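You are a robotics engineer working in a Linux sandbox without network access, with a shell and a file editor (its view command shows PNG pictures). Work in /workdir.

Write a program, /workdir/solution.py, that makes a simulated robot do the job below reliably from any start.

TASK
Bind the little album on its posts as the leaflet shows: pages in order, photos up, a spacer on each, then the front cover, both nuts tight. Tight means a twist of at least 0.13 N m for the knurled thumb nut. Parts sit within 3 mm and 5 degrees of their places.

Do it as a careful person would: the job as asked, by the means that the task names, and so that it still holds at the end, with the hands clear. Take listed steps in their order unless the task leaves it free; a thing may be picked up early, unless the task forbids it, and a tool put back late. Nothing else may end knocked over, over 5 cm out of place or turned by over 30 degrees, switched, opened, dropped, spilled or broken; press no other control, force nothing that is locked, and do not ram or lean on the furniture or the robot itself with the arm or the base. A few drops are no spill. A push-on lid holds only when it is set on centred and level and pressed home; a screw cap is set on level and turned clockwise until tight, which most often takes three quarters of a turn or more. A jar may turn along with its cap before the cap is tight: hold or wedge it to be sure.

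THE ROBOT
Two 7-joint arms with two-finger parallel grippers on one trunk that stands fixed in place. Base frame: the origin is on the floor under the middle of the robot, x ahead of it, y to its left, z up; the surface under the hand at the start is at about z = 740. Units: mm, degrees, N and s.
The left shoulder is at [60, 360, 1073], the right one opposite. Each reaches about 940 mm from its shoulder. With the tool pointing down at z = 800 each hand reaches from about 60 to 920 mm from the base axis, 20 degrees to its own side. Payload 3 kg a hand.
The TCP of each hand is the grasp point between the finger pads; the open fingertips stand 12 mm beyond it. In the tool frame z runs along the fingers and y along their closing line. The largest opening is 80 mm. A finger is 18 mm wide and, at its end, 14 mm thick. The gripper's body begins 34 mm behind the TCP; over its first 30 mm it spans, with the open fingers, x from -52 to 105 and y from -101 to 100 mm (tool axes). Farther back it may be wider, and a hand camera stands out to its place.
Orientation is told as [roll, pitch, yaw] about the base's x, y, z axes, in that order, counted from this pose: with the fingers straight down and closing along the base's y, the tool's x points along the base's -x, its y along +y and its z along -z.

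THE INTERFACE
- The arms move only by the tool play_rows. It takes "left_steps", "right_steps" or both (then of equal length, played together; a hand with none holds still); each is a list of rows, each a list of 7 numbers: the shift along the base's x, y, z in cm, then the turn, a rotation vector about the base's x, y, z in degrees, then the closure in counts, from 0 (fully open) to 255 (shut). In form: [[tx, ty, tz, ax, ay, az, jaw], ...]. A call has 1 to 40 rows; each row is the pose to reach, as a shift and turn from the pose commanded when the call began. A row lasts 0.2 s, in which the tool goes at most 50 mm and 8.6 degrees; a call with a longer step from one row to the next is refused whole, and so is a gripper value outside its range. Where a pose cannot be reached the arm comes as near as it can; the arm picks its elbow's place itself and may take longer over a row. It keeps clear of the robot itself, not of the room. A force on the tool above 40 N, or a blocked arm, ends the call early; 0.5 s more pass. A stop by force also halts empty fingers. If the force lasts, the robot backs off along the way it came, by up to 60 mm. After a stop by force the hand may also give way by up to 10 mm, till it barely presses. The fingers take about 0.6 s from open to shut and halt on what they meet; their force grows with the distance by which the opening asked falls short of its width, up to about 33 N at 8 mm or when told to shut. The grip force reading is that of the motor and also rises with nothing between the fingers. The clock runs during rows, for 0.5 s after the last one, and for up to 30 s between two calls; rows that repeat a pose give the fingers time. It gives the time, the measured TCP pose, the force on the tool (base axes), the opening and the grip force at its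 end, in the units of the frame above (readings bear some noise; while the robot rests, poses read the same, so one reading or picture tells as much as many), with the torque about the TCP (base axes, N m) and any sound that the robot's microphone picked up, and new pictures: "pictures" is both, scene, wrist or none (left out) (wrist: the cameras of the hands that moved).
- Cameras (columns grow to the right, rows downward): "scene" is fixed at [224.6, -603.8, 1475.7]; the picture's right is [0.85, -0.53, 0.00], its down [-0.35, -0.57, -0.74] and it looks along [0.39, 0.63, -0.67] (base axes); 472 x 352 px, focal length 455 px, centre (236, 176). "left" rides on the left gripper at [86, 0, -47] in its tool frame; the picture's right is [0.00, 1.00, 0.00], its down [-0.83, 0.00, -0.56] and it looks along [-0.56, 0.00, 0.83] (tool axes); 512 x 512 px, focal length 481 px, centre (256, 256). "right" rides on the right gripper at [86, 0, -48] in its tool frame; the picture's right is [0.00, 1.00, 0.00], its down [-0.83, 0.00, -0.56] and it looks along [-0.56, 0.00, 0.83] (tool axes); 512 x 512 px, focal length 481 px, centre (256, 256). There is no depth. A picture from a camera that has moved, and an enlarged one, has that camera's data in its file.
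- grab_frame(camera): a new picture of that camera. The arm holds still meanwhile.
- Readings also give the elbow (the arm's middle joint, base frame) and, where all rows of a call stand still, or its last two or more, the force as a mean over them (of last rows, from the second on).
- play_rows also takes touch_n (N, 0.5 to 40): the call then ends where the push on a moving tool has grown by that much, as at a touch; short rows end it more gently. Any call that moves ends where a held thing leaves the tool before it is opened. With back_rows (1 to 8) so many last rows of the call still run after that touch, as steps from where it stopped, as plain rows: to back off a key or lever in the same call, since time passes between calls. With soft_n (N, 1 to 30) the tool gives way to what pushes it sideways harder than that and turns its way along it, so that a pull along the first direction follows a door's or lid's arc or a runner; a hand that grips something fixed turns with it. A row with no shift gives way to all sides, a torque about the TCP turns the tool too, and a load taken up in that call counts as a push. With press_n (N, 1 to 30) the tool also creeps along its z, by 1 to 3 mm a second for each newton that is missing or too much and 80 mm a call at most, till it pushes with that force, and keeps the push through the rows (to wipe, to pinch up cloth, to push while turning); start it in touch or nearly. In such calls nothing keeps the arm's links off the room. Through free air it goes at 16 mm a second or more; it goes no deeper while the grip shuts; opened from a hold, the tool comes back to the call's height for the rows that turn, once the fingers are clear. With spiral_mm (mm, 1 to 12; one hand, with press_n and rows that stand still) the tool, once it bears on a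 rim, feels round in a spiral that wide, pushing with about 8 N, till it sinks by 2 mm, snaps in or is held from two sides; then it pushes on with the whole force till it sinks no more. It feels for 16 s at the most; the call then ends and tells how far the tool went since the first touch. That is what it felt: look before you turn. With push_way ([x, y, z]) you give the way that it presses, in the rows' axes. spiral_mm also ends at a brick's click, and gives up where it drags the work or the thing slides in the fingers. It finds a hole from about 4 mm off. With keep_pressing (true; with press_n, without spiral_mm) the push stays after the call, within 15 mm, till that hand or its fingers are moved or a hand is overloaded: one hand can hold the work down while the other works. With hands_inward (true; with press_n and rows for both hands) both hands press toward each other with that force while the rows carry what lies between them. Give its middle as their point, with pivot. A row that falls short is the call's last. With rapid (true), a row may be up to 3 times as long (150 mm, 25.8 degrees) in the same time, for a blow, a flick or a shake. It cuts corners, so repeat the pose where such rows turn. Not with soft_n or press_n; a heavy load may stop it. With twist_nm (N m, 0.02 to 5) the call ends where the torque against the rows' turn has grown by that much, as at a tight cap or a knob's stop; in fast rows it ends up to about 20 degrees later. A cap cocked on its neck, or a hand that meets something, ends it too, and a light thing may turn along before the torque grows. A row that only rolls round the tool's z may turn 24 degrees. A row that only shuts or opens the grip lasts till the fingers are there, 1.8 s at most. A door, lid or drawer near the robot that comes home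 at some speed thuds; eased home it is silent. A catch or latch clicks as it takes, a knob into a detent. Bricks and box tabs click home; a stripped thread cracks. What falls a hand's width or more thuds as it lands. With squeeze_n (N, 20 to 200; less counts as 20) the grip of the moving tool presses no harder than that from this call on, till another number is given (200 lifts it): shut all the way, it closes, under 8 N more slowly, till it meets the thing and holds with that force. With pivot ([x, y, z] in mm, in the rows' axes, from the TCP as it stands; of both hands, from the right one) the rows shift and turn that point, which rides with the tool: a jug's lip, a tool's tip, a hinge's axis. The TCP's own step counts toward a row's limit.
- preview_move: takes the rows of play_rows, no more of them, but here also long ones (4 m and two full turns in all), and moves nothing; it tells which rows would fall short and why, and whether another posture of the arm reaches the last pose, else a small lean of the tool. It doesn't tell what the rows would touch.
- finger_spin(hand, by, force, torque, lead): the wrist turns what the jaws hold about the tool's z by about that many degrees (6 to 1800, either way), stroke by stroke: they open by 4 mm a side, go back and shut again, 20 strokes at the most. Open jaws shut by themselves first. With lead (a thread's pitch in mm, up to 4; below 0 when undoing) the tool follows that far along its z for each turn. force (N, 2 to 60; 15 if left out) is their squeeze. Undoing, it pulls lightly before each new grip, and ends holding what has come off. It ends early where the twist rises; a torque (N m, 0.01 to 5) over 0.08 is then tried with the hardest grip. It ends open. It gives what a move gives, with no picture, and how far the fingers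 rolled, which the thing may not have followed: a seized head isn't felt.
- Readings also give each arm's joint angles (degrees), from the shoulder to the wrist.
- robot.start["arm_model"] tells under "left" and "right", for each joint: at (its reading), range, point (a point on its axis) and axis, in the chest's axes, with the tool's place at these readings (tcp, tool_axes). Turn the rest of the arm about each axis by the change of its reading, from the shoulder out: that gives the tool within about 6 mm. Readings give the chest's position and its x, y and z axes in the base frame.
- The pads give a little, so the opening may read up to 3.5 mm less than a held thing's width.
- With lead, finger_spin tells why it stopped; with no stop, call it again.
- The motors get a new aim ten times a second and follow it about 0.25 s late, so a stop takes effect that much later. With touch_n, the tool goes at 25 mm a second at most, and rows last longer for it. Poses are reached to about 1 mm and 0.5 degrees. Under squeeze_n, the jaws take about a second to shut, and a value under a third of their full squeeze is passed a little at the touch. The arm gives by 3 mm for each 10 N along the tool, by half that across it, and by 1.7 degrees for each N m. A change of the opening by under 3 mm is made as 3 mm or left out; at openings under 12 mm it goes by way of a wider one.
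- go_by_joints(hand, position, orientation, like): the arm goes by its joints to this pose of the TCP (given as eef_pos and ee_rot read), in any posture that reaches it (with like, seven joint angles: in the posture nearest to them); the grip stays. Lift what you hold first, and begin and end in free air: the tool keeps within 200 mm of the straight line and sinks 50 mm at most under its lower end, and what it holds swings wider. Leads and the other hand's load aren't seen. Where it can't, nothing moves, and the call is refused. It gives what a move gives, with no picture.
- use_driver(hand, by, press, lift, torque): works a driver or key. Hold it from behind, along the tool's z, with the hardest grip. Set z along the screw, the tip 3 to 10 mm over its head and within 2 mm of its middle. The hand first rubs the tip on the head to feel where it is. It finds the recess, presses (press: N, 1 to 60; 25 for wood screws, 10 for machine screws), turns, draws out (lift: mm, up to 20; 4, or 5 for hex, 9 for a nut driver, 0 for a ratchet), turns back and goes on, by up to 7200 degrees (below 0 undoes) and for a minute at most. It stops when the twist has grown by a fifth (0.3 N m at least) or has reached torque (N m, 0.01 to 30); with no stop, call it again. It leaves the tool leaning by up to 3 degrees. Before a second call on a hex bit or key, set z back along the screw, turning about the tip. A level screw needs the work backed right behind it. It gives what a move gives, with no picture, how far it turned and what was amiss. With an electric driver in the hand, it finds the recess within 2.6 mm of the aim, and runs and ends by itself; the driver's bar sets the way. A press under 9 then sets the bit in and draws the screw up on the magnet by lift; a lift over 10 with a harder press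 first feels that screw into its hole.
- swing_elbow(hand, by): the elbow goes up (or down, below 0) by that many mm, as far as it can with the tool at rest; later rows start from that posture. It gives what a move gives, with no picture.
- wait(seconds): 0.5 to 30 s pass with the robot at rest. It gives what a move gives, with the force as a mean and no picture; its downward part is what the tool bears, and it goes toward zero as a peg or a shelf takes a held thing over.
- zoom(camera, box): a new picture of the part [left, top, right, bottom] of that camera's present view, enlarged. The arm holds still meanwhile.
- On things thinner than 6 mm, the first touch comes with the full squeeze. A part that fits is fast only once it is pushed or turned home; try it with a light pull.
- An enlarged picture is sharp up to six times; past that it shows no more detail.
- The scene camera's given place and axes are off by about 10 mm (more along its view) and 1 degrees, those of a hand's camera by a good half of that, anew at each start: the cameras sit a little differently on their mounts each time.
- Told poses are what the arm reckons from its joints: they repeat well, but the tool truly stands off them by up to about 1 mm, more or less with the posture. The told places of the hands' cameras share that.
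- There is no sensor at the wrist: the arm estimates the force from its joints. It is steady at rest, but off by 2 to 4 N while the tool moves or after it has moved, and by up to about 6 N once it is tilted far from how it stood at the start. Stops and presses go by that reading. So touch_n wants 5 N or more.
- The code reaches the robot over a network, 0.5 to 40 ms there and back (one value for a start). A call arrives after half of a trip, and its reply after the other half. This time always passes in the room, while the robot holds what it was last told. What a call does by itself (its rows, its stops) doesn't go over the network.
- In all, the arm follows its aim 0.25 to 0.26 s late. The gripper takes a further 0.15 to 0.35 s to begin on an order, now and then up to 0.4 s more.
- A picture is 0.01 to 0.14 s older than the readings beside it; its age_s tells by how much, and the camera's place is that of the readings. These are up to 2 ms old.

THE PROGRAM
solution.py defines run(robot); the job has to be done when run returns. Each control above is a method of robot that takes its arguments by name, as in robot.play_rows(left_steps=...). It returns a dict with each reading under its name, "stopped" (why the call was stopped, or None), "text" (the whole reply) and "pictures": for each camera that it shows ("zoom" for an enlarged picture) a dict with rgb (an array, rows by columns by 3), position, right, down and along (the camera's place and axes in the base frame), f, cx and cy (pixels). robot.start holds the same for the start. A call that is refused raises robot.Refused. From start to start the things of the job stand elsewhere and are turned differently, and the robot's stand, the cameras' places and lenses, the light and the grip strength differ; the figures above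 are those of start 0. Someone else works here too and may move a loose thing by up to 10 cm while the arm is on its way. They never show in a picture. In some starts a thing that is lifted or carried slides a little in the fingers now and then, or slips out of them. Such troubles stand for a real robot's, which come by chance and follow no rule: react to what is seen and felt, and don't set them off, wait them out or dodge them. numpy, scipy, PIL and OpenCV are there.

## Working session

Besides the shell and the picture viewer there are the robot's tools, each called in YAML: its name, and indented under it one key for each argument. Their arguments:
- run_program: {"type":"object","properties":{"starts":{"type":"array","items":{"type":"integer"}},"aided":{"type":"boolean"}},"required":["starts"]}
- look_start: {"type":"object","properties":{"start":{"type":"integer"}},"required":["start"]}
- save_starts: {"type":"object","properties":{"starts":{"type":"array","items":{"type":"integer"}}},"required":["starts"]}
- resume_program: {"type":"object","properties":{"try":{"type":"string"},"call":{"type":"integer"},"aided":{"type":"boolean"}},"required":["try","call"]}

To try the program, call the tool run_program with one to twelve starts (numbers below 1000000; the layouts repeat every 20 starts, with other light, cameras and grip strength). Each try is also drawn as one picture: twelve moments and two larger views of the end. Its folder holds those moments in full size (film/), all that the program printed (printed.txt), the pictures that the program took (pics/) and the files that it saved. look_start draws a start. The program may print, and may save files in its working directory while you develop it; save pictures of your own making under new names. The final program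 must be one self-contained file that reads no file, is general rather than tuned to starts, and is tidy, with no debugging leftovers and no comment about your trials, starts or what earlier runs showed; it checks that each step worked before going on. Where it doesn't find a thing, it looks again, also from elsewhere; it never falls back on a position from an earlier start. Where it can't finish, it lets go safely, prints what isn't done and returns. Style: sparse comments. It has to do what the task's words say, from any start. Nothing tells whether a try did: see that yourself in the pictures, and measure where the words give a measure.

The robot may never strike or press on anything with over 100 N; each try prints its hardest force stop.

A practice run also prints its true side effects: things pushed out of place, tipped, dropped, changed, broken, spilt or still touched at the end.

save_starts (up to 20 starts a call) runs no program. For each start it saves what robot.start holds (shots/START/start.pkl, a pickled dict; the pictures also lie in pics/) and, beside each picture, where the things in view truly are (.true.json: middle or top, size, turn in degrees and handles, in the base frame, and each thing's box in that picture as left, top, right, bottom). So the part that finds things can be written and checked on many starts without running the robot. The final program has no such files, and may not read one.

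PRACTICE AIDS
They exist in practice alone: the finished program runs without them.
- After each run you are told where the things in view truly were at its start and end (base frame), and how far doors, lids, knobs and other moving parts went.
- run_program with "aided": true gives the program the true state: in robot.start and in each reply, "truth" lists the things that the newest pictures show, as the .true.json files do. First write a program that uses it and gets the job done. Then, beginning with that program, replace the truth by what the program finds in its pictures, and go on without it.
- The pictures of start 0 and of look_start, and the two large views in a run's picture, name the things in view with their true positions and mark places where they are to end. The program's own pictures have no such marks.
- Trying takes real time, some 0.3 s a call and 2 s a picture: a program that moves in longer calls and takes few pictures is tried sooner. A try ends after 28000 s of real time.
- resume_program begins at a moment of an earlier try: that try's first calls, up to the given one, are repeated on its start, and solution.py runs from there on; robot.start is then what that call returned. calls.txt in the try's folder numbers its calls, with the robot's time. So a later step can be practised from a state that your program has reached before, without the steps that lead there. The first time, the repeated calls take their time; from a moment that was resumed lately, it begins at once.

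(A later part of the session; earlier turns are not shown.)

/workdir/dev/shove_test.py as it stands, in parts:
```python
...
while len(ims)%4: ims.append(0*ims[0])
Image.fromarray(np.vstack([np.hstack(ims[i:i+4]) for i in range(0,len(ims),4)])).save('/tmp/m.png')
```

run_program:
  starts: [40,41,42,43,44,45,46,47,48,49,50,51]

```text
start 40: the program ran to its end; ended at 1006 s after 665 calls; force stops 0; side effects: none; picture: runs/034_start40/film.png
truly, at the start (base frame, mm): red album page middle [645.0, -180.0, 767.0], turned -90.0 degrees; spacer strip middle [705.0, 355.0, 766.0], turned 0.0 degrees; yellow album page middle [535.0, 240.0, 767.0], turned -90.0 degrees; spacer strip middle [705.0, 410.0, 766.0], turned 0.0 degrees; green album page middle [755.0, 240.0, 767.0], turned -90.0 degrees; spacer strip middle [705.0, -295.0, 766.0], turned 0.0 degrees; teal album page middle [535.0, -180.0, 767.0], turned -90.0 degrees; spacer strip middle [705.0, -350.0, 766.0], turned 0.0 degrees; pink album page middle [645.0, 240.0, 767.0], turned -90.0 degrees; spacer strip middle [515.0, 30.0, 766.0], turned -90.0 degrees; front cover middle [755.0, -180.0, 766.0], turned -90.0 degrees; knurled thumb nut middle [574.0, 81.0, 759.0], turned -144.0 degrees; knurled thumb nut middle [580.0, -5.0, 759.0], turned -90.0 degrees; back cover middle [685.0, 30.0, 792.0], turned -90.0 degrees; grey project board middle [645.0, 30.0, 755.0], turned -90.0 degrees
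truly, at the end (base frame, mm): red album page middle [685.0, 30.0, 773.0], turned -90.0 degrees; spacer strip middle [706.0, 31.0, 782.0], turned -91.0 degrees; yellow album page middle [685.0, 30.0, 780.0], turned -90.0 degrees; spacer strip middle [705.0, 31.0, 789.0], turned -90.0 degrees; green album page middle [685.0, 31.0, 787.0], turned -91.0 degrees; spacer strip middle [705.0, 31.0, 796.0], turned 90.0 degrees; teal album page middle [685.0, 30.0, 794.0], turned -90.0 degrees; spacer strip middle [705.0, 30.0, 803.0], turned 89.0 degrees; pink album page middle [684.0, 30.0, 801.0], turned -90.0 degrees; spacer strip middle [705.0, 31.0, 775.0], turned -90.0 degrees; front cover middle [685.0, 31.0, 806.0], turned -90.0 degrees; knurled thumb nut middle [705.0, 80.0, 814.0], turned 98.0 degrees; knurled thumb nut middle [705.0, -20.0, 814.0], turned -155.0 degrees
The album is bound; the nuts hold against 0.23 and 0.18 N m.

start 41: the program ran to its end; ended at 1270 s after 913 calls; force stops 0; side effects: none; picture: runs/034_start41/film.png
truly, at the start (base frame, mm): red album page middle [745.0, -380.0, 767.0], turned -90.0 degrees; spacer strip middle [805.0, 155.0, 766.0], turned 0.0 degrees; yellow album page middle [635.0, 40.0, 767.0], turned -90.0 degrees; spacer strip middle [805.0, 210.0, 766.0], turned 0.0 degrees; green album page middle [855.0, 40.0, 767.0], turned -90.0 degrees; spacer strip middle [805.0, -495.0, 766.0], turned 0.0 degrees; teal album page middle [635.0, -380.0, 767.0], turned -90.0 degrees; spacer strip middle [805.0, -550.0, 766.0], turned 0.0 degrees; pink album page middle [745.0, 40.0, 767.0], turned -90.0 degrees; spacer strip middle [615.0, -170.0, 766.0], turned -90.0 degrees; front cover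 middle [855.0, -380.0, 766.0], turned -90.0 degrees; knurled thumb nut middle [665.0, -123.0, 759.0], turned 16.0 degrees; knurled thumb nut middle [680.0, -205.0, 759.0], turned -90.0 degrees; grey project board middle [745.0, -170.0, 755.0], turned -90.0 degrees; back cover middle [785.0, -170.0, 792.0], turned -90.0 degrees
truly, at the end (base frame, mm): red album page middle [785.0, -170.0, 773.0], turned -91.0 degrees; spacer strip middle [805.0, -170.0, 796.0], turned -91.0 degrees; yellow album page middle [785.0, -170.0, 780.0], turned -91.0 degrees; spacer strip middle [805.0, -170.0, 803.0], turned -91.0 degrees; green album page middle [785.0, -170.0, 787.0], turned -90.0 degrees; teal album page middle [785.0, -170.0, 794.0], turned -91.0 degrees; spacer strip middle [805.0, -170.0, 789.0], turned 89.0 degrees; pink album page middle [785.0, -170.0, 801.0], turned -91.0 degrees; front cover middle [785.0, -170.0, 807.0], turned -90.0 degrees; knurled thumb nut middle [805.0, -120.0, 814.0], turned -32.0 degrees; knurled thumb nut middle [805.0, -220.0, 814.0], turned -150.0 degrees
The album is bound; the nuts hold against 0.14 and 0.16 N m.

start 42: the program ran to its end; ended at 948 s after 616 calls; force stops 0; side effects: none; picture: runs/034_start42/film.png
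truly, at the start (base frame, mm): red album page middle [595.0, -280.0, 767.0], turned -90.0 degrees; spacer strip middle [655.0, 255.0, 766.0], turned 0.0 degrees; yellow album page middle [485.0, 140.0, 767.0], turned -90.0 degrees; spacer strip middle [655.0, 310.0, 766.0], turned 0.0 degrees; green album page middle [705.0, 140.0, 767.0], turned -90.0 degrees; spacer strip middle [655.0, -395.0, 766.0], turned 0.0 degrees; teal album page middle [485.0, -280.0, 767.0], turned -90.0 degrees; spacer strip middle [655.0, -450.0, 766.0], turned 0.0 degrees; pink album page middle [595.0, 140.0, 767.0], turned -90.0 degrees; spacer strip middle [465.0, -70.0, 766.0], turned -90.0 degrees; front cover middle [705.0, -280.0, 766.0], turned -90.0 degrees; knurled thumb nut middle [546.0, -25.0, 759.0], turned 76.0 degrees; knurled thumb nut middle [530.0, -105.0, 759.0], turned -90.0 degrees; red twine middle [712.0, 412.0, 745.0]; grey project board middle [595.0, -70.0, 755.0], turned -90.0 degrees; back cover middle [635.0, -70.0, 792.0], turned -90.0 degrees
truly, at the end (base frame, mm): red album page middle [635.0, -69.0, 773.0], turned -91.0 degrees; spacer strip middle [655.0, -70.0, 796.0], turned -91.0 degrees; yellow album page middle [636.0, -70.0, 780.0], turned -90.0 degrees; spacer strip middle [655.0, -69.0, 803.0], turned -90.0 degrees; green album page middle [635.0, -69.0, 787.0], turned -90.0 degrees; spacer strip middle [655.0, -69.0, 782.0], turned 89.0 degrees; teal album page middle [635.0, -69.0, 794.0], turned -91.0 degrees; spacer strip middle [655.0, -69.0, 789.0], turned 89.0 degrees; pink album page middle [635.0, -70.0, 801.0], turned -90.0 degrees; spacer strip middle [655.0, -69.0, 775.0], turned -91.0 degrees; front cover middle [635.0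, -69.0, 806.0], turned -90.0 degrees; knurled thumb nut middle [655.0, -120.0, 814.0], turned 2.0 degrees; knurled thumb nut middle [655.0, -20.0, 814.0], turned 177.0 degrees; red twine middle [712.0, 412.0, 745.0]
The album is bound; the nuts hold against 0.26 and 0.21 N m.

start 43: the program ran to its end; ended at 1034 s after 674 calls; force stops 0; side effects: none; picture: runs/034_start43/film.png
truly, at the start (base frame, mm): red album page middle [545.0, -280.0, 767.0], turned -90.0 degrees; spacer strip middle [605.0, 255.0, 766.0], turned 0.0 degrees; yellow album page middle [435.0, 140.0, 767.0], turned -90.0 degrees; spacer strip middle [605.0, 310.0, 766.0], turned 0.0 degrees; green album page middle [655.0, 140.0, 767.0], turned -90.0 degrees; spacer strip middle [605.0, -395.0, 766.0], turned 0.0 degrees; teal album page middle [435.0, -280.0, 767.0], turned -90.0 degrees; spacer strip middle [605.0, -450.0, 766.0], turned 0.0 degrees; pink album page middle [545.0, 140.0, 767.0], turned -90.0 degrees; spacer strip middle [415.0, -70.0, 766.0], turned -90.0 degrees; front cover middle [655.0, -280.0, 766.0], turned -90.0 degrees; knurled thumb nut middle [469.0, -25.0, 759.0], turned -79.0 degrees; knurled thumb nut middle [480.0, -105.0, 759.0], turned -90.0 degrees; back cover middle [585.0, -70.0, 792.0], turned -90.0 degrees; grey project board middle [545.0, -70.0, 755.0], turned -90.0 degrees
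truly, at the end (base frame, mm): red album page middle [585.0, -70.0, 773.0], turned -90.0 degrees; spacer strip middle [605.0, -71.0, 796.0], turned -90.0 degrees; yellow album page middle [585.0, -70.0, 780.0], turned -91.0 degrees; spacer strip middle [605.0, -71.0, 803.0], turned -90.0 degrees; green album page middle [585.0, -70.0, 787.0], turned -91.0 degrees; spacer strip middle [605.0, -70.0, 782.0], turned 90.0 degrees; teal album page middle [585.0, -71.0, 794.0], turned -91.0 degrees; spacer strip middle [605.0, -70.0, 789.0], turned 90.0 degrees; pink album page middle [585.0, -71.0, 801.0], turned -90.0 degrees; spacer strip middle [605.0, -70.0, 775.0], turned -90.0 degrees; front cover middle [585.0, -71.0, 806.0], turned -90.0 degrees; knurled thumb nut middle [605.0, -20.0, 814.0], turned -128.0 degrees; knurled thumb nut middle [605.0, -120.0, 814.0], turned -141.0 degrees; red twine middle [662.0, 412.0, 745.0]
Trying again: the nut does not go on its post.
Trying again: the nut is not on its post.
Trying again: the nut is not on its post.
Trying again: the nut is not on its post.
Not done: the first nut could not be checked once the second was tight. Still to go on: nothing.

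start 44: the program ran to its end; ended at 1185 s after 843 calls; force stops 0; side effects: none; picture: runs/034_start44/film.png
truly, at the start (base frame, mm): red album page middle [695.0, -380.0, 767.0], turned -90.0 degrees; spacer strip middle [755.0, 155.0, 766.0], turned 0.0 degrees; yellow album page middle [585.0, 40.0, 767.0], turned -90.0 degrees; spacer strip middle [755.0, 210.0, 766.0], turned 0.0 degrees; green album page middle [805.0, 40.0, 767.0], turned -90.0 degrees; spacer strip middle [755.0, -495.0, 766.0], turned 0.0 degrees; teal album page middle [585.0, -380.0, 767.0], turned -90.0 degrees; spacer strip middle [755.0, -550.0, 766.0], turned 0.0 degrees; pink album page middle [695.0, 40.0, 767.0], turned -90.0 degrees; spacer strip middle [565.0, -170.0, 766.0], turned -90.0 degrees; front cover middle [805.0, -380.0, 766.0], turned -90.0 degrees; knurled thumb nut middle [630.0, -135.0, 759.0], turned -90.0 degrees; knurled thumb nut middle [630.0, -205.0, 759.0], turned -90.0 degrees
truly, at the end (base frame, mm): red album page middle [735.0, -170.0, 773.0], turned -90.0 degrees; spacer strip middle [755.0, -170.0, 796.0], turned -90.0 degrees; yellow album page middle [735.0, -170.0, 780.0], turned -91.0 degrees; spacer strip middle [755.0, -170.0, 803.0], turned -90.0 degrees; green album page middle [735.0, -170.0, 787.0], turned -91.0 degrees; teal album page middle [735.0, -170.0, 794.0], turned -90.0 degrees; pink album page middle [734.0, -170.0, 801.0], turned -90.0 degrees; front cover middle [735.0, -170.0, 807.0], turned -91.0 degrees; knurled thumb nut middle [755.0, -220.0, 814.0], turned -111.0 degrees; knurled thumb nut middle [755.0, -120.0, 814.0], turned -134.0 degrees
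The album is bound; the nuts hold against 0.17 and 0.11 N m.
Not sure: a nut was turned till the hardest grip slipped, but its twist read under 0.13 N m.

start 45: the program ran to its end; ended at 1011 s after 681 calls; force stops 0; side effects: none; picture: runs/034_start45/film.png
truly, at the start (base frame, mm): red album page middle [695.0, -280.0, 767.0], turned -90.0 degrees; spacer strip middle [755.0, 255.0, 766.0], turned 0.0 degrees; yellow album page middle [585.0, 140.0, 767.0], turned -90.0 degrees; spacer strip middle [755.0, 310.0, 766.0], turned 0.0 degrees; green album page middle [805.0, 140.0, 767.0], turned -90.0 degrees; spacer strip middle [755.0, -395.0, 766.0], turned 0.0 degrees; teal album page middle [585.0, -280.0, 767.0], turned -90.0 degrees; spacer strip middle [755.0, -450.0, 766.0], turned 0.0 degrees; pink album page middle [695.0, 140.0, 767.0], turned -90.0 degrees; spacer strip middle [565.0, -70.0, 766.0], turned -90.0 degrees; front cover middle [805.0, -280.0, 766.0], turned -90.0 degrees; knurled thumb nut middle [630.0, -35.0, 759.0], turned -90.0 degrees; knurled thumb nut middle [627.0, -124.0, 759.0], turned 14.0 degrees; back cover middle [735.0, -70.0, 792.0], turned -90.0 degrees; grey project board middle [695.0, -70.0, 755.0], turned -90.0 degrees; red twine middle [812.0, 412.0, 745.0]
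truly, at the end (base frame, mm): red album page middle [734.0, -69.0, 773.0], turned -90.0 degrees; yellow album page middle [735.0, -69.0, 780.0], turned -90.0 degrees; spacer strip middle [754.0, -70.0, 803.0], turned -90.0 degrees; teal album page middle [734.0, -69.0, 794.0], turned -90.0 degrees; pink album page middle [734.0, -70.0, 801.0], turned -90.0 degrees; front cover middle [734.0, -69.0, 807.0], turned -90.0 degrees; knurled thumb nut middle [755.0, -120.0, 814.0], turned -103.0 degrees; knurled thumb nut middle [755.0, -20.0, 814.0], turned -38.0 degrees
The album is bound; the nuts hold against 0.22 and 0.20 N m.

start 46: the program ran to its end; ended at 1055 s after 672 calls; force stops 0; side effects: none; picture: runs/034_start46/film.png
truly, at the start (base frame, mm): red album page middle [745.0, -230.0, 767.0], turned -90.0 degrees; spacer strip middle [805.0, 305.0, 766.0], turned 0.0 degrees; yellow album page middle [635.0, 190.0, 767.0], turned -90.0 degrees; spacer strip middle [805.0, 360.0, 766.0], turned 0.0 degrees; green album page middle [855.0, 190.0, 767.0], turned -90.0 degrees; spacer strip middle [805.0, -345.0, 766.0], turned 0.0 degrees; teal album page middle [635.0, -230.0, 767.0], turned -90.0 degrees; spacer strip middle [805.0, -400.0, 766.0], turned 0.0 degrees; pink album page middle [745.0, 190.0, 767.0], turned -90.0 degrees; spacer strip middle [615.0, -20.0, 766.0], turned -90.0 degrees; front cover middle [855.0, -230.0, 766.0], turned -90.0 degrees; knurled thumb nut middle [680.0, 15.0, 759.0], turned -90.0 degrees; knurled thumb nut middle [680.0, -55.0, 759.0], turned -90.0 degrees; grey project board middle [745.0, -20.0, 755.0], turned -90.0 degrees; back cover middle [785.0, -20.0, 792.0], turned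 -90.0 degrees
truly, at the end (base frame, mm): red album page middle [785.0, -19.0, 773.0], turned -90.0 degrees; spacer strip middle [805.0, -20.0, 802.0], turned -91.0 degrees; yellow album page middle [785.0, -19.0, 780.0], turned -91.0 degrees; spacer strip middle [805.0, -20.0, 796.0], turned -91.0 degrees; green album page middle [785.0, -19.0, 787.0], turned -91.0 degrees; spacer strip middle [805.0, -20.0, 782.0], turned 90.0 degrees; teal album page middle [785.0, -19.0, 794.0], turned -91.0 degrees; spacer strip middle [805.0, -20.0, 789.0], turned 89.0 degrees; pink album page middle [785.0, -20.0, 801.0], turned -91.0 degrees; spacer strip middle [805.0, -20.0, 775.0], turned -91.0 degrees; front cover middle [786.0, -20.0, 806.0], turned -91.0 degrees; knurled thumb nut middle [805.0, 31.0, 814.0], turned 132.0 degrees; knurled thumb nut middle [805.0, -69.0, 814.0], turned 171.0 degrees
The album is bound; the nuts hold against 0.24 and 0.23 N m.

start 47: the program ran to its end; ended at 1140 s after 694 calls; force stops 0; side effects: none; picture: runs/034_start47/film.png
truly, at the start (base frame, mm): red album page middle [745.0, -280.0, 767.0], turned -90.0 degrees; spacer strip middle [805.0, 255.0, 766.0], turned 0.0 degrees; yellow album page middle [635.0, 140.0, 767.0], turned -90.0 degrees; spacer strip middle [805.0, 310.0, 766.0], turned 0.0 degrees; green album page middle [855.0, 140.0, 767.0], turned -90.0 degrees; spacer strip middle [805.0, -395.0, 766.0], turned 0.0 degrees; teal album page middle [635.0, -280.0, 767.0], turned -90.0 degrees; spacer strip middle [805.0, -450.0, 766.0], turned 0.0 degrees; pink album page middle [745.0, 140.0, 767.0], turned -90.0 degrees; spacer strip middle [615.0, -70.0, 766.0], turned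 -90.0 degrees; front cover middle [855.0, -280.0, 766.0], turned -90.0 degrees; knurled thumb nut middle [680.0, -35.0, 759.0], turned -90.0 degrees; knurled thumb nut middle [679.0, -95.0, 759.0], turned -105.0 degrees
truly, at the end (base frame, mm): spacer strip middle [806.0, -70.0, 803.0], turned -90.0 degrees
The album is bound; the nuts hold against 0.19 and 0.29 N m.

start 48: the program ran to its end; ended at 1095 s after 733 calls; force stops 0; side effects: none; picture: runs/034_start48/film.png
truly, at the start (base frame, mm): red album page middle [695.0, -280.0, 767.0], turned -90.0 degrees; spacer strip middle [755.0, 255.0, 766.0], turned 0.0 degrees; yellow album page middle [585.0, 140.0, 767.0], turned -90.0 degrees; spacer strip middle [755.0, 310.0, 766.0], turned 0.0 degrees; green album page middle [805.0, 140.0, 767.0], turned -90.0 degrees; spacer strip middle [755.0, -395.0, 766.0], turned 0.0 degrees; teal album page middle [585.0, -280.0, 767.0], turned -90.0 degrees; spacer strip middle [755.0, -450.0, 766.0], turned 0.0 degrees; pink album page middle [695.0, 140.0, 767.0], turned -90.0 degrees; spacer strip middle [565.0, -70.0, 766.0], turned -90.0 degrees; front cover middle [805.0, -280.0, 766.0], turned -90.0 degrees; knurled thumb nut middle [617.0, -29.0, 759.0], turned -117.0 degrees; knurled thumb nut middle [630.0, -105.0, 759.0], turned -90.0 degrees; red twine middle [812.0, 412.0, 745.0]; back cover middle [735.0, -70.0, 792.0], turned -90.0 degrees; grey project board middle [695.0, -70.0, 755.0], turned -90.0 degrees
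truly, at the end (base frame, mm): spacer strip middle [755.0, -70.0, 803.0], turned -90.0 degrees; pink album page middle [735.0, -69.0, 801.0], turned -91.0 degrees; front cover middle [735.0, -70.0, 806.0], turned -91.0 degrees
Trying again: the spacer slid in the fingers.
Trying again: the spacer slid in the fingers.
Trying again: the nut is not where it was.
The album is bound; the nuts hold against 0.24 and 0.16 N m.

start 49: the program ran to its end; ended at 975 s after 622 calls; force stops 0; side effects: none; picture: runs/034_start49/film.png
truly, at the start (base frame, mm): red album page middle [545.0, -330.0, 767.0], turned -90.0 degrees; spacer strip middle [605.0, 205.0, 766.0], turned 0.0 degrees; yellow album page middle [435.0, 90.0, 767.0], turned -90.0 degrees; spacer strip middle [605.0, 260.0, 766.0], turned 0.0 degrees; green album page middle [655.0, 90.0, 767.0], turned -90.0 degrees; spacer strip middle [605.0, -445.0, 766.0], turned 0.0 degrees; teal album page middle [435.0, -330.0, 767.0], turned -90.0 degrees; spacer strip middle [605.0, -500.0, 766.0], turned 0.0 degrees; pink album page middle [545.0, 90.0, 767.0], turned -90.0 degrees; spacer strip middle [415.0, -120.0, 766.0], turned -90.0 degrees; front cover middle [655.0, -330.0, 766.0], turned -90.0 degrees; knurled thumb nut middle [480.0, -85.0, 759.0], turned -90.0 degrees; knurled thumb nut middle [473.0, -145.0, 759.0], turned -72.0 degrees; back cover middle [585.0, -120.0, 792.0], turned -90.0 degrees; grey project board middle [545.0, -120.0, 755.0], turned -90.0 degrees
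truly, at the end (base frame, mm): red album page middle [585.0, -120.0, 773.0], turned -90.0 degrees; yellow album page middle [585.0, -120.0, 780.0], turned -90.0 degrees; spacer strip middle [605.0, -120.0, 802.0], turned -90.0 degrees; green album page middle [585.0, -119.0, 787.0], turned -90.0 degrees; teal album page middle [585.0, -120.0, 794.0], turned -90.0 degrees; pink album page middle [585.0, -120.0, 801.0], turned -90.0 degrees; front cover middle [585.0, -120.0, 806.0], turned -90.0 degrees; knurled thumb nut middle [605.0, -170.0, 814.0], turned -164.0 degrees; knurled thumb nut middle [605.0, -70.0, 814.0], turned 178.0 degrees; red twine middle [662.0, 362.0, 745.0]
The album is bound; the nuts hold against 0.35 and 0.34 N m.

start 50: the program ran to its end; ended at 992 s after 638 calls; force stops 0; side effects: none; picture: runs/034_start50/film.png
truly, at the start (base frame, mm): red album page middle [645.0, -330.0, 767.0], turned -90.0 degrees; spacer strip middle [705.0, 205.0, 766.0], turned 0.0 degrees; yellow album page middle [535.0, 90.0, 767.0], turned -90.0 degrees; spacer strip middle [705.0, 260.0, 766.0], turned 0.0 degrees; green album page middle [755.0, 90.0, 767.0], turned -90.0 degrees; spacer strip middle [705.0, -445.0, 766.0], turned 0.0 degrees; teal album page middle [535.0, -330.0, 767.0], turned -90.0 degrees; spacer strip middle [705.0, -500.0, 766.0], turned 0.0 degrees; pink album page middle [645.0, 90.0, 767.0], turned -90.0 degrees; spacer strip middle [515.0, -120.0, 766.0], turned -90.0 degrees; front cover middle [755.0, -330.0, 766.0], turned -90.0 degrees; knurled thumb nut middle [598.0, -91.0, 759.0], turned 132.0 degrees; knurled thumb nut middle [580.0, -155.0, 759.0], turned -90.0 degrees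; back cover middle [685.0, -120.0, 792.0], turned -90.0 degrees; grey project board middle [645.0, -120.0, 755.0], turned -90.0 degrees
truly, at the end (base frame, mm): red album page middle [685.0, -120.0, 773.0], turned -90.0 degrees; spacer strip middle [705.0, -121.0, 796.0], turned -91.0 degrees; yellow album page middle [685.0, -121.0, 780.0], turned -91.0 degrees; spacer strip middle [705.0, -121.0, 803.0], turned -91.0 degrees; green album page middle [685.0, -121.0, 787.0], turned -90.0 degrees; spacer strip middle [705.0, -121.0, 782.0], turned 90.0 degrees; teal album page middle [685.0, -121.0, 794.0], turned -90.0 degrees; spacer strip middle [705.0, -121.0, 789.0], turned 90.0 degrees; pink album page middle [685.0, -121.0, 801.0], turned -90.0 degrees; spacer strip middle [705.0, -120.0, 775.0], turned -90.0 degrees; front cover middle [685.0, -121.0, 806.0], turned -90.0 degrees; knurled thumb nut middle [705.0, -170.0, 814.0], turned 103.0 degrees; knurled thumb nut middle [705.0, -70.0, 814.0], turned -161.0 degrees
The album is bound; the nuts hold against 0.24 and 0.20 N m.

start 51: the program ran to its end; ended at 1046 s after 706 calls; force stops 0; side effects: none; picture: runs/034_start51/film.png
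truly, at the start (base frame, mm): red album page middle [695.0, -230.0, 767.0], turned -90.0 degrees; spacer strip middle [755.0, 305.0, 766.0], turned 0.0 degrees; yellow album page middle [585.0, 190.0, 767.0], turned -90.0 degrees; spacer strip middle [755.0, 360.0, 766.0], turned 0.0 degrees; green album page middle [805.0, 190.0, 767.0], turned -90.0 degrees; spacer strip middle [755.0, -345.0, 766.0], turned 0.0 degrees; teal album page middle [585.0, -230.0, 767.0], turned -90.0 degrees; spacer strip middle [755.0, -400.0, 766.0], turned 0.0 degrees; pink album page middle [695.0, 190.0, 767.0], turned -90.0 degrees; spacer strip middle [565.0, -20.0, 766.0], turned -90.0 degrees; front cover middle [805.0, -230.0, 766.0], turned -90.0 degrees; knurled thumb nut middle [614.0, 22.0, 759.0], turned -89.0 degrees; knurled thumb nut middle [630.0, -55.0, 759.0], turned -90.0 degrees; grey project board middle [695.0, -20.0, 755.0], turned -90.0 degrees; back cover middle [735.0, -20.0, 792.0], turned -90.0 degrees; red twine middle [812.0, 462.0, 745.0]
truly, at the end (base frame, mm): red album page middle [735.0, -20.0, 773.0], turned -91.0 degrees; spacer strip middle [755.0, -21.0, 796.0], turned -91.0 degrees; yellow album page middle [735.0, -20.0, 780.0], turned -91.0 degrees; spacer strip middle [755.0, -21.0, 803.0], turned -90.0 degrees; green album page middle [735.0, -19.0, 787.0], turned -90.0 degrees; spacer strip middle [756.0, -19.0, 782.0], turned 90.0 degrees; teal album page middle [735.0, -20.0, 794.0], turned -91.0 degrees; spacer strip middle [756.0, -21.0, 789.0], turned 90.0 degrees; pink album page middle [735.0, -20.0, 801.0], turned -91.0 degrees; spacer strip middle [756.0, -20.0, 775.0], turned -90.0 degrees; front cover middle [735.0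, -20.0, 806.0], turned -90.0 degrees; knurled thumb nut middle [755.0, 30.0, 814.0], turned 145.0 degrees; knurled thumb nut middle [755.0, -70.0, 814.0], turned -153.0 degrees
The album is bound; the nuts hold against 0.20 and 0.18 N m.
```

```bash
cd /workdir; ls runs/034_start43 runs/034_start43/film; ls runs/034_start43/pics | grep png | tail -32 | tr '\n' ' '; cat runs/034_start43/printed.txt; grep -n "grab_frame" runs/034_start43/calls.txt | tail -32 | tr '\n' ';'
```

```text
runs/034_start43:
calls.txt
film
film.png
pics
printed.txt
solution.py

runs/034_start43/film:
00_0s.png
01_53s.png
02_77s.png
03_126s.png
04_181s.png
05_259s.png
06_325s.png
07_461s.png
08_636s.png
09_828s.png
10_919s.png
11_1034s.png
322_right.png 325_right.png 328_right.png 332_right.png 335_right.png 337_right.png 340_right.png 343_right.png 346_right.png 353_right.png 379_right.png 399_right.png 412_right.png 476_right.png 478_right.png 482_right.png 485_right.png 498_right.png 512_right.png 536_right.png 538_right.png 540_right.png 542_right.png 544_right.png 547_right.png 550_right.png 557_right.png 583_right.png 599_right.png 716_right.png 720_right.png 724_right.png Trying again: the nut does not go on its post.
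Trying again: the nut is not on its post.
Trying again: the nut is not on its post.
Trying again: the nut is not on its post.
Not done: the first nut could not be checked once the second was tight. Still to go on: nothing.
284:284 462.6 s grab_frame;287:287 467.0 s grab_frame;290:290 474.8 s grab_frame;294:294 478.4 s grab_frame;297:297 482.0 s grab_frame;299:299 485.5 s grab_frame;301:301 487.3 s grab_frame;304:304 491.2 s grab_frame;307:307 495.9 s grab_frame;314:314 506.4 s grab_frame;338:338 564.4 s grab_frame;356:356 608.4 s grab_frame;368:368 635.7 s grab_frame;431:431 700.2 s grab_frame;433:433 702.0 s grab_frame;436:436 706.0 s grab_frame;439:439 710.9 s grab_frame;452:452 723.4 s grab_frame;466:466 741.8 s grab_frame;488:488 785.5 s grab_frame;490:490 786.9 s grab_frame;492:492 789.8 s grab_frame;494:494 790.8 s grab_frame;496:496 792.6 s grab_frame;499:499 796.5 s grab_frame;502:502 801.2 s grab_frame;509:509 811.5 s grab_frame;533:533 872.3 s grab_frame;549:549 909.2 s grab_frame;663:663 1022.9 s grab_frame;667:667 1025.6 s grab_frame;671:671 1028.3 s grab_frame;
```

View /workdir/runs/034_start47/film.png

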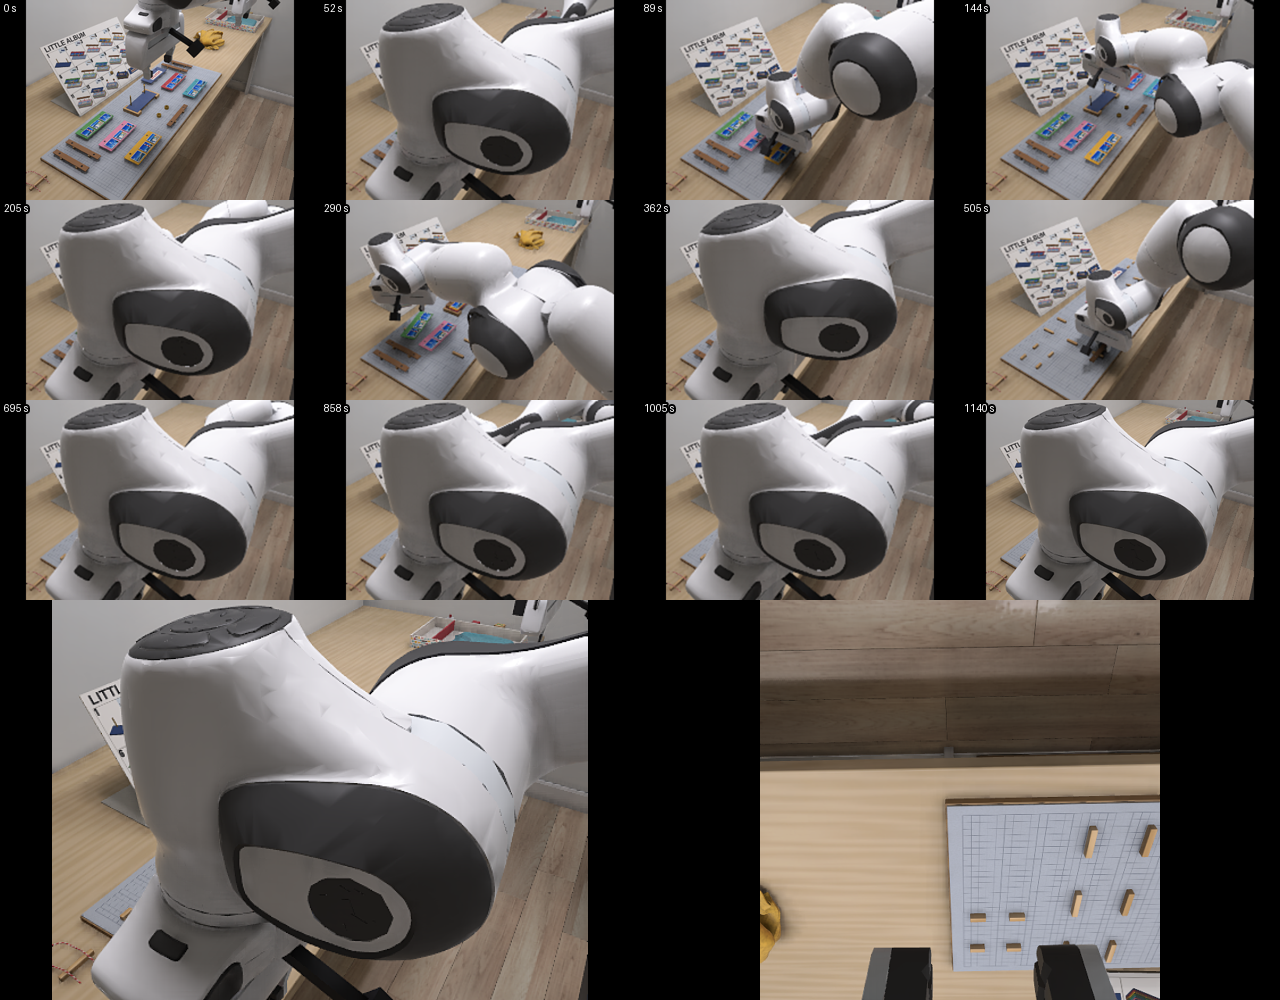

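```bash
cd /workdir; cat > dev/mont.py <<'EOF'
import sys, cv2, numpy as np
# usage: mont.py cols dir n1 n2 ...
import glob
cols=int(sys.argv[1]); ims=[]
for n in sys.argv[3:]:
    f=n if '/' in n else sorted(glob.glob(f'{sys.argv[2]}/pics/{int(n):03d}_*.png'))[0]
    im=cv2.resize(cv2.imread(f),(384,384),interpolation=cv2.INTER_AREA); cv2.putText(im,f.split('/')[-3][4:]+' '+f.split('/')[-1],(4,14),0,.5,(0,255,255)); ims.append(im)
while len(ims)%cols: ims.append(0*ims[0])
cv2.imwrite('/tmp/m.png',np.vstack([np.hstack(ims[i:i+cols]) for i in range(0,len(ims),cols)]))
EOF
python3 dev/mont.py 4 runs/034_start43 346 353 412 478 482 485 498 512 536 538 540 550 557 599 716 724; sed -n 300,316p runs/034_start43/calls.txt | tr '\n' ';'; echo; sed -n 428,512p runs/034_start43/calls.txt | tr '\n' ';'
```

```text
300 487.3 s play_rows;301 487.3 s grab_frame;302 489.3 s play_rows;303 491.2 s play_rows;304 491.2 s grab_frame;305 492.2 s play_rows;306 495.9 s play_rows;307 495.9 s grab_frame;308 496.7 s play_rows;309 497.8 s play_rows;310 500.1 s play_rows;311 501.9 s play_rows;312 502.6 s play_rows;313 506.3 s play_rows;314 506.4 s grab_frame;315 508.3 s play_rows;316 510.6 s play_rows;
428 696.0 s play_rows;429 698.0 s play_rows;430 700.2 s play_rows;431 700.2 s grab_frame;432 702.0 s play_rows;433 702.0 s grab_frame;434 704.0 s play_rows;435 706.0 s play_rows;436 706.0 s grab_frame;437 707.2 s play_rows;438 710.9 s play_rows;439 710.9 s grab_frame;440 712.0 s play_rows;441 713.2 s play_rows;442 713.9 s play_rows;443 715.0 s play_rows;444 715.8 s play_rows;445 716.9 s play_rows;446 717.6 s play_rows;447 719.1 s play_rows;448 719.8 s play_rows;449 720.9 s play_rows;450 722.5 s play_rows;451 723.4 s play_rows;452 723.4 s grab_frame;453 724.6 s play_rows;454 725.7 s play_rows;455 726.4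 s play_rows;456 727.6 s play_rows;457 728.3 s play_rows;458 729.4 s play_rows;459 730.2 s play_rows;460 731.3 s play_rows;461 732.0 s play_rows;462 733.1 s play_rows;463 734.5 s play_rows;464 740.6 s play_rows;465 741.8 s play_rows;466 741.8 s grab_frame;467 742.8 s play_rows;468 743.9 s play_rows;469 744.6 s play_rows;470 745.8 s play_rows;471 746.5 s play_rows;472 747.6 s play_rows;473 748.4 s play_rows;474 749.5 s play_rows;475 750.2 s play_rows;476 751.4 s play_rows;477 753.2 s play_rows;478 770.3 s play_rows;479 771.5 s play_rows;480 772.6 s play_rows;481 773.5 s play_rows;482 777.1 s play_rows;483 778.2 s play_rows;484 779.9 s play_rows;485 781.8 s play_rows;486 783.0 s play_rows;487 785.5 s play_rows;488 785.5 s grab_frame;489 786.9 s play_rows;490 786.9 s grab_frame;491 789.7 s play_rows;492 789.8 s grab_frame;493 790.8 s play_rows;494 790.8 s grab_frame;495 792.6 s play_rows;496 792.6 s grab_frame;497 794.6 s play_rows;498 796.5 s play_rows;499 796.5 s grab_frame;500 797.6 s play_rows;501 801.2 s play_rows;502 801.2 s grab_frame;503 802.0 s play_rows;504 803.1 s play_rows;505 805.1 s play_rows;506 806.8 s play_rows;507 807.5 s play_rows;508 811.5 s play_rows;509 811.5 s grab_frame;510 813.5 s play_rows;511 815.8 s play_rows;512 819.3 s play_rows;
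```

View /tmp/m.png

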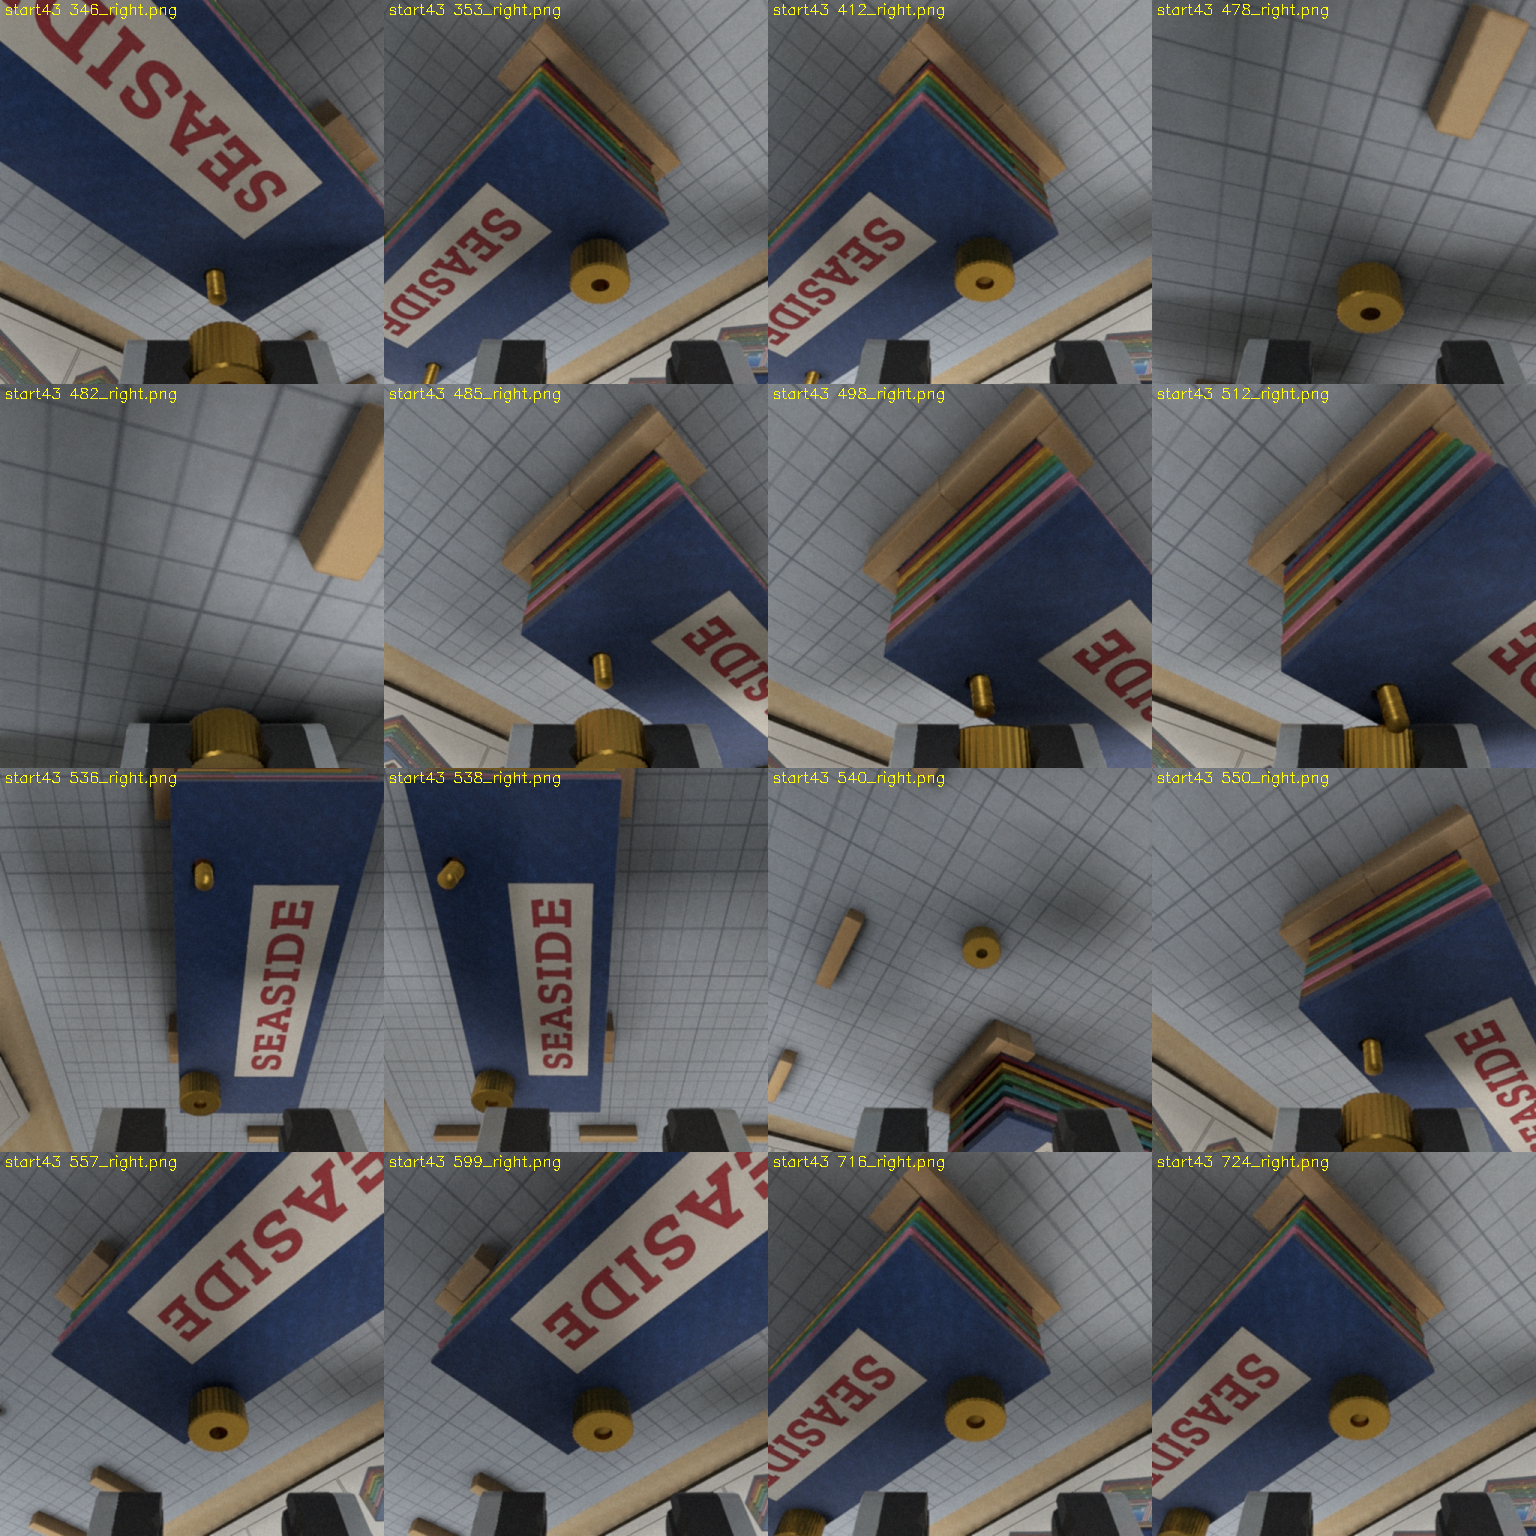

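```bash
cd /workdir; for d in runs/0{1,2}*_start*; do [ -f $d/log.txt ] && grep -q "twist" $d/log.txt && { echo "== $d"; grep -E "strokes|  twist" $d/log.txt | cut -c1-110 | tr '\n' '|'; echo; grep "stroke " $d/log.txt | tail -1 | cut -c1-90; }; done | cut -c1-900; grep -h "  home" runs/03[0-2]*/log.txt runs/023*/log.txt | sed 's/.*home//' | awk '{n[$1]++; if($1==4){m[int($2*5)/5]++}} END{for(k in n) print "iter",k,n[k]; for(k in m) print "final miss",k,m[k]}' | sort
```

```text
== runs/017_start26
  strokes 40 [-0.86  0.49 -0.16] [ 0.14 -0.08 -0.99] (696.2760564031385, -7.009585741408188)|  twist 0.11 0.11 34|  twist 0.11 0.11 51|  twist 0.11 0.11 68|  twist 0.11 0.11 85|  twist 0.14 0.11 34|  twist 0.14 0.11 51|  twist 0.14 0.11 68|  twist 0.14 0.1 85|
    stroke 0 0.19 0.09 [1.7 2.3 0.7] None
== runs/017_start27
  strokes 40 [-0.86 -0.49 -0.16] [ 0.14  0.08 -0.99] (699.3515450981569, -6.262484360225784)|  twist 0.12 0.13 34|  twist 0.14 0.12 34|  twist 0.12 0.12 34|  twist 0.12 0.14 51|
    stroke 0 0.04 0.14 [-0.7  5.  -0.6] None
== runs/023_start25
  strokes right 75 [-0.87 -0.5   0.  ] [ 0.  0. -1.]|  twist 0.16 0.03 7|  twist 0.13 0.03 14|  twist 0.14 0.02 21|  twist 0.14 0.02 28|  twist 0.14 0.02 35|  strokes right 75 [-0.87 -0.5   0.  ] [ 0.  0. -1.]|  twist 0.2 0.03 10|  strokes right 75 [-0.87 -0.5   0.  ] [ 0.  0. -1.]|  twist 0.15 0.04 7|  twist 0.14 0.03 15|  twist 0.17 0.03 23|
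    stroke 30 16.9 [ 0.   0.1 -0.1] 27.0 1098.0 [-0.08  0.18  0.01  0.18  0.13 -0.03  0.13
== runs/023_start30
  strokes right 75 [-0.87 -0.5   0.  ] [ 0.  0. -1.]|  twist 0.2 0.04 8|  strokes right 75 [-0.87 -0.5   0.  ] [ 0.  0. -1.]|  twist 0.25 0.06 5|  strokes right 75 [-0.87 -0.5   0.  ] [ 0.  0. -1.]|  twist 0.22 0.04 6|
    stroke 30 16.2 [ 0.  -0.7 -1.7] 32.7 914.8 [ 0.17  0.17  0.21 -0.03 -0.03  0.22  0.22 
== runs/023_start31
  strokes left 75 [-0.87  0.5   0.  ] [ 0.  0. -1.]|  twist 0.16 0.02 8|  strokes right 75 [-0.87 -0.5   0.  ] [ 0.  0. -1.]|  twist 0.17 0.02 12|  strokes left 75 [-0.87  0.5   0.  ] [ 0.  0. -1.]|  twist 0.22 0.02 11|
    stroke 30 16.7 [-1.4 -1.6  0.2] 28.5 982.1 [0.11 0.22 0.25 0.33 0.36 0.22 0.2  0.16 0.
== runs/023_start32
  strokes right 75 [-0.87 -0.5   0.  ] [ 0.  0. -1.]|  twist 0.2 0.03 5|  strokes right 75 [-0.87 -0.5   0.  ] [ 0.  0. -1.]|  twist 0.16 0.03 5|  twist 0.17 0.02 10|  strokes right 75 [-0.87 -0.5   0.  ] [ 0.  0. -1.]|  twist 0.11 0.02 9|  twist 0.13 0.01 19|  twist 0.13 0.01 29|  twist 0.13 0.01 37|  twist 0.14 0.01 44|
    stroke 30 16.3 [0.2 5.4 0.6] 21.1 1082.7 [-0.13 -0.1   0.14  0.18  0.21  0.18  0.12  0
final miss 0 3
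final miss 0.2 14
final miss 0.4 20
final miss 0.6 13
final miss 0.8 2
final miss 1 1
iter 0 51
iter 1 66
iter 2 50
iter 3 29
iter 4 53
```

```bash
cd /workdir; grep -A400 "strokes" runs/023_start32/log.txt | grep -E "strokes|stroke |twist|nut at" | cut -c1-420 | sed -n '1,4p;36,62p'
```

```text
  strokes right 75 [-0.87 -0.5   0.  ] [ 0.  0. -1.]
[88]  nut at [-49.99  19.69  47.99] 0.95
    stroke 75 17.0 [2.1 2.8 0.8] 21.2 521.5
    stroke 75 16.0 [1.  1.2 0.4] 21.3 527.1
    stroke 75 16.3 [ 0.5  5.  -0.5] 20.8 748.0
    stroke 75 17.0 [0.2 7.3 0.7] 21.2 753.4
    stroke 75 17.0 [ 2.   6.4 -0.4] 20.8 759.7
    stroke 75 16.0 [ 3.8  5.7 -0.4] 21.1 765.1
[96]  nut at [49.92 20.77 45.12] 0.85
    stroke 75 17.0 [ 0.2  7.2 -0.5] 21.5 774.3
    stroke 75 16.6 [ 3.3  5.6 -0.5] 21.1 780.6
    stroke 75 16.0 [2.6 4.9 0.7] 21.2 786.9
    stroke 75 17.0 [ 0.1  3.8 -0.7] 21.1 792.3
    stroke 75 16.0 [ 2.2  6.8 -0.5] 20.8 797.9
    stroke 75 16.0 [ 3.5  4.2 -0.2] 20.8 803.1
    stroke 75 16.0 [2.5 5.4 0.7] 21.2 808.4
    stroke 75 16.3 [ 1.7  3.7 -0.5] 21.0 813.8
    stroke 75 16.0 [2.5 6.  2.2] 21.0 819.0
[97]  nut at [50.06 21.07 43.22] 0.8
    stroke 75 16.0 [ 0.8  5.5 -0.1] 20.8 828.7
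    stroke 75 16.0 [ 2.2  3.3 -0.9] 21.0 834.0
    stroke 75 16.6 [2.6 4.3 0.1] 20.6 839.5
[98]  nut at [50.43 20.93 42.76] 0.76
    stroke 40 27.5 [ 1.1  0.8 -1. ] 0.0 865.8 [-0.04  0.02 -0.01 -0.02 -0.01  0.01  0.06 -0.05 -0.03 -0.09 -0.11  0.02 -0.02 -0.16 -0.01  0.   -0.02 -0.02 -0.03 -0.03  0.08 -0.02  0.05 -0.01 -0.08 -0.03  0.07  0.11] [27.5 27.5 27.5 27.5 27.5 27.5 27.5 27.5 27.5 27.5 27.5 27.5 27.5 27.5 27.5 27.5 27.5 27.5 27.5 27.5 27.5 27.5 27.5 27.5 27.5 27.5 27.5 27.5]
    stroke 75 16.3 [4.7 4.4 0.2] 21.4 870.4
    stroke 75 16.6 [ 3.6  5.7 -1. ] 20.8 875.7
    stroke 75 16.6 [ 2.9  5.1 -0.5] 20.5 881.3
    stroke 30 16.6 [ 1.2  4.7 -0.4] 21.4 899.9 [-0.07  0.06  0.05  0.09 -0.03  0.03 -0.01 -0.06  0.04  0.22  0.21  0.06  0.1   0.14  0.11  0.02  0.05  0.1   0.04  0.15 -0.03 -0.08] [17.  17.  17.  16.6 16.6 16.3 16.3 16.  16.  16.  16.3 16.6 16.6 16.6 17.  17.  17.  17.  17.  16.6 16.6 16.6]
  twist 0.16 0.03 5
    stroke 75 16.6 [ 5.3  5.2 -0.8] 21.3 904.9
    stroke 30 16.6 [1.  5.4 1.4] 21.1 923.5 [ 0.06  0.11  0.12  0.08  0.05 -0.06 -0.1   0.02  0.11  0.21  0.15  0.11  0.22  0.2   0.14  0.24  0.11  0.1   0.14  0.09  0.01 -0.05] [17.  17.  17.  17.  16.6 16.6 16.3 16.  16.  16.  16.  16.3 16.6 16.6 17.  17.  17.  17.  17.  17.  16.6 16.6]
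```

```bash
cd /workdir; for d in runs/*; do a=$(grep -c finger_spin $d/calls.txt 2>/dev/null); b=$(grep -c "twist_nm" $d/solution.py 2>/dev/null); [ "$a" != 0 -o "$b" != 0 ] && echo "$d spin=$a twist_nm=$b"; done; ls dev | tr '\n' ' '
```

```text
runs/002_start1 spin= twist_nm=
runs/006_start2 spin=3 twist_nm=0
runs/009_start10 spin=6 twist_nm=0
runs/009_start2 spin=6 twist_nm=0
runs/010_start2 spin=14 twist_nm=0
runs/011_start2 spin=6 twist_nm=1
runs/012_start2 spin=6 twist_nm=0
runs/022_start24 spin=0 twist_nm=1
base.py build.sh colstat.py debug.py drops.py ed.py final.py final_a.py held_test.py lg.py load.py mkhook.py mont.py offline.py ortho.py p1_v5.py p1_v7.py p1_vision.py p2_arm.py p2_v6.py p2_v7.py p3_job.py p3_old.py p3_v4.py p3_v5.py p3_v6.py p3_v7.py p_test.py plan_test.py s1.py search_test.py shove_test.py show.py smoke.py stats.py stress.py t1.py t2.py t3.py t4.py t5.py t6.py t7.py t8.py t9.py x1.py x2.py x3.py x4.py x5.py 
```

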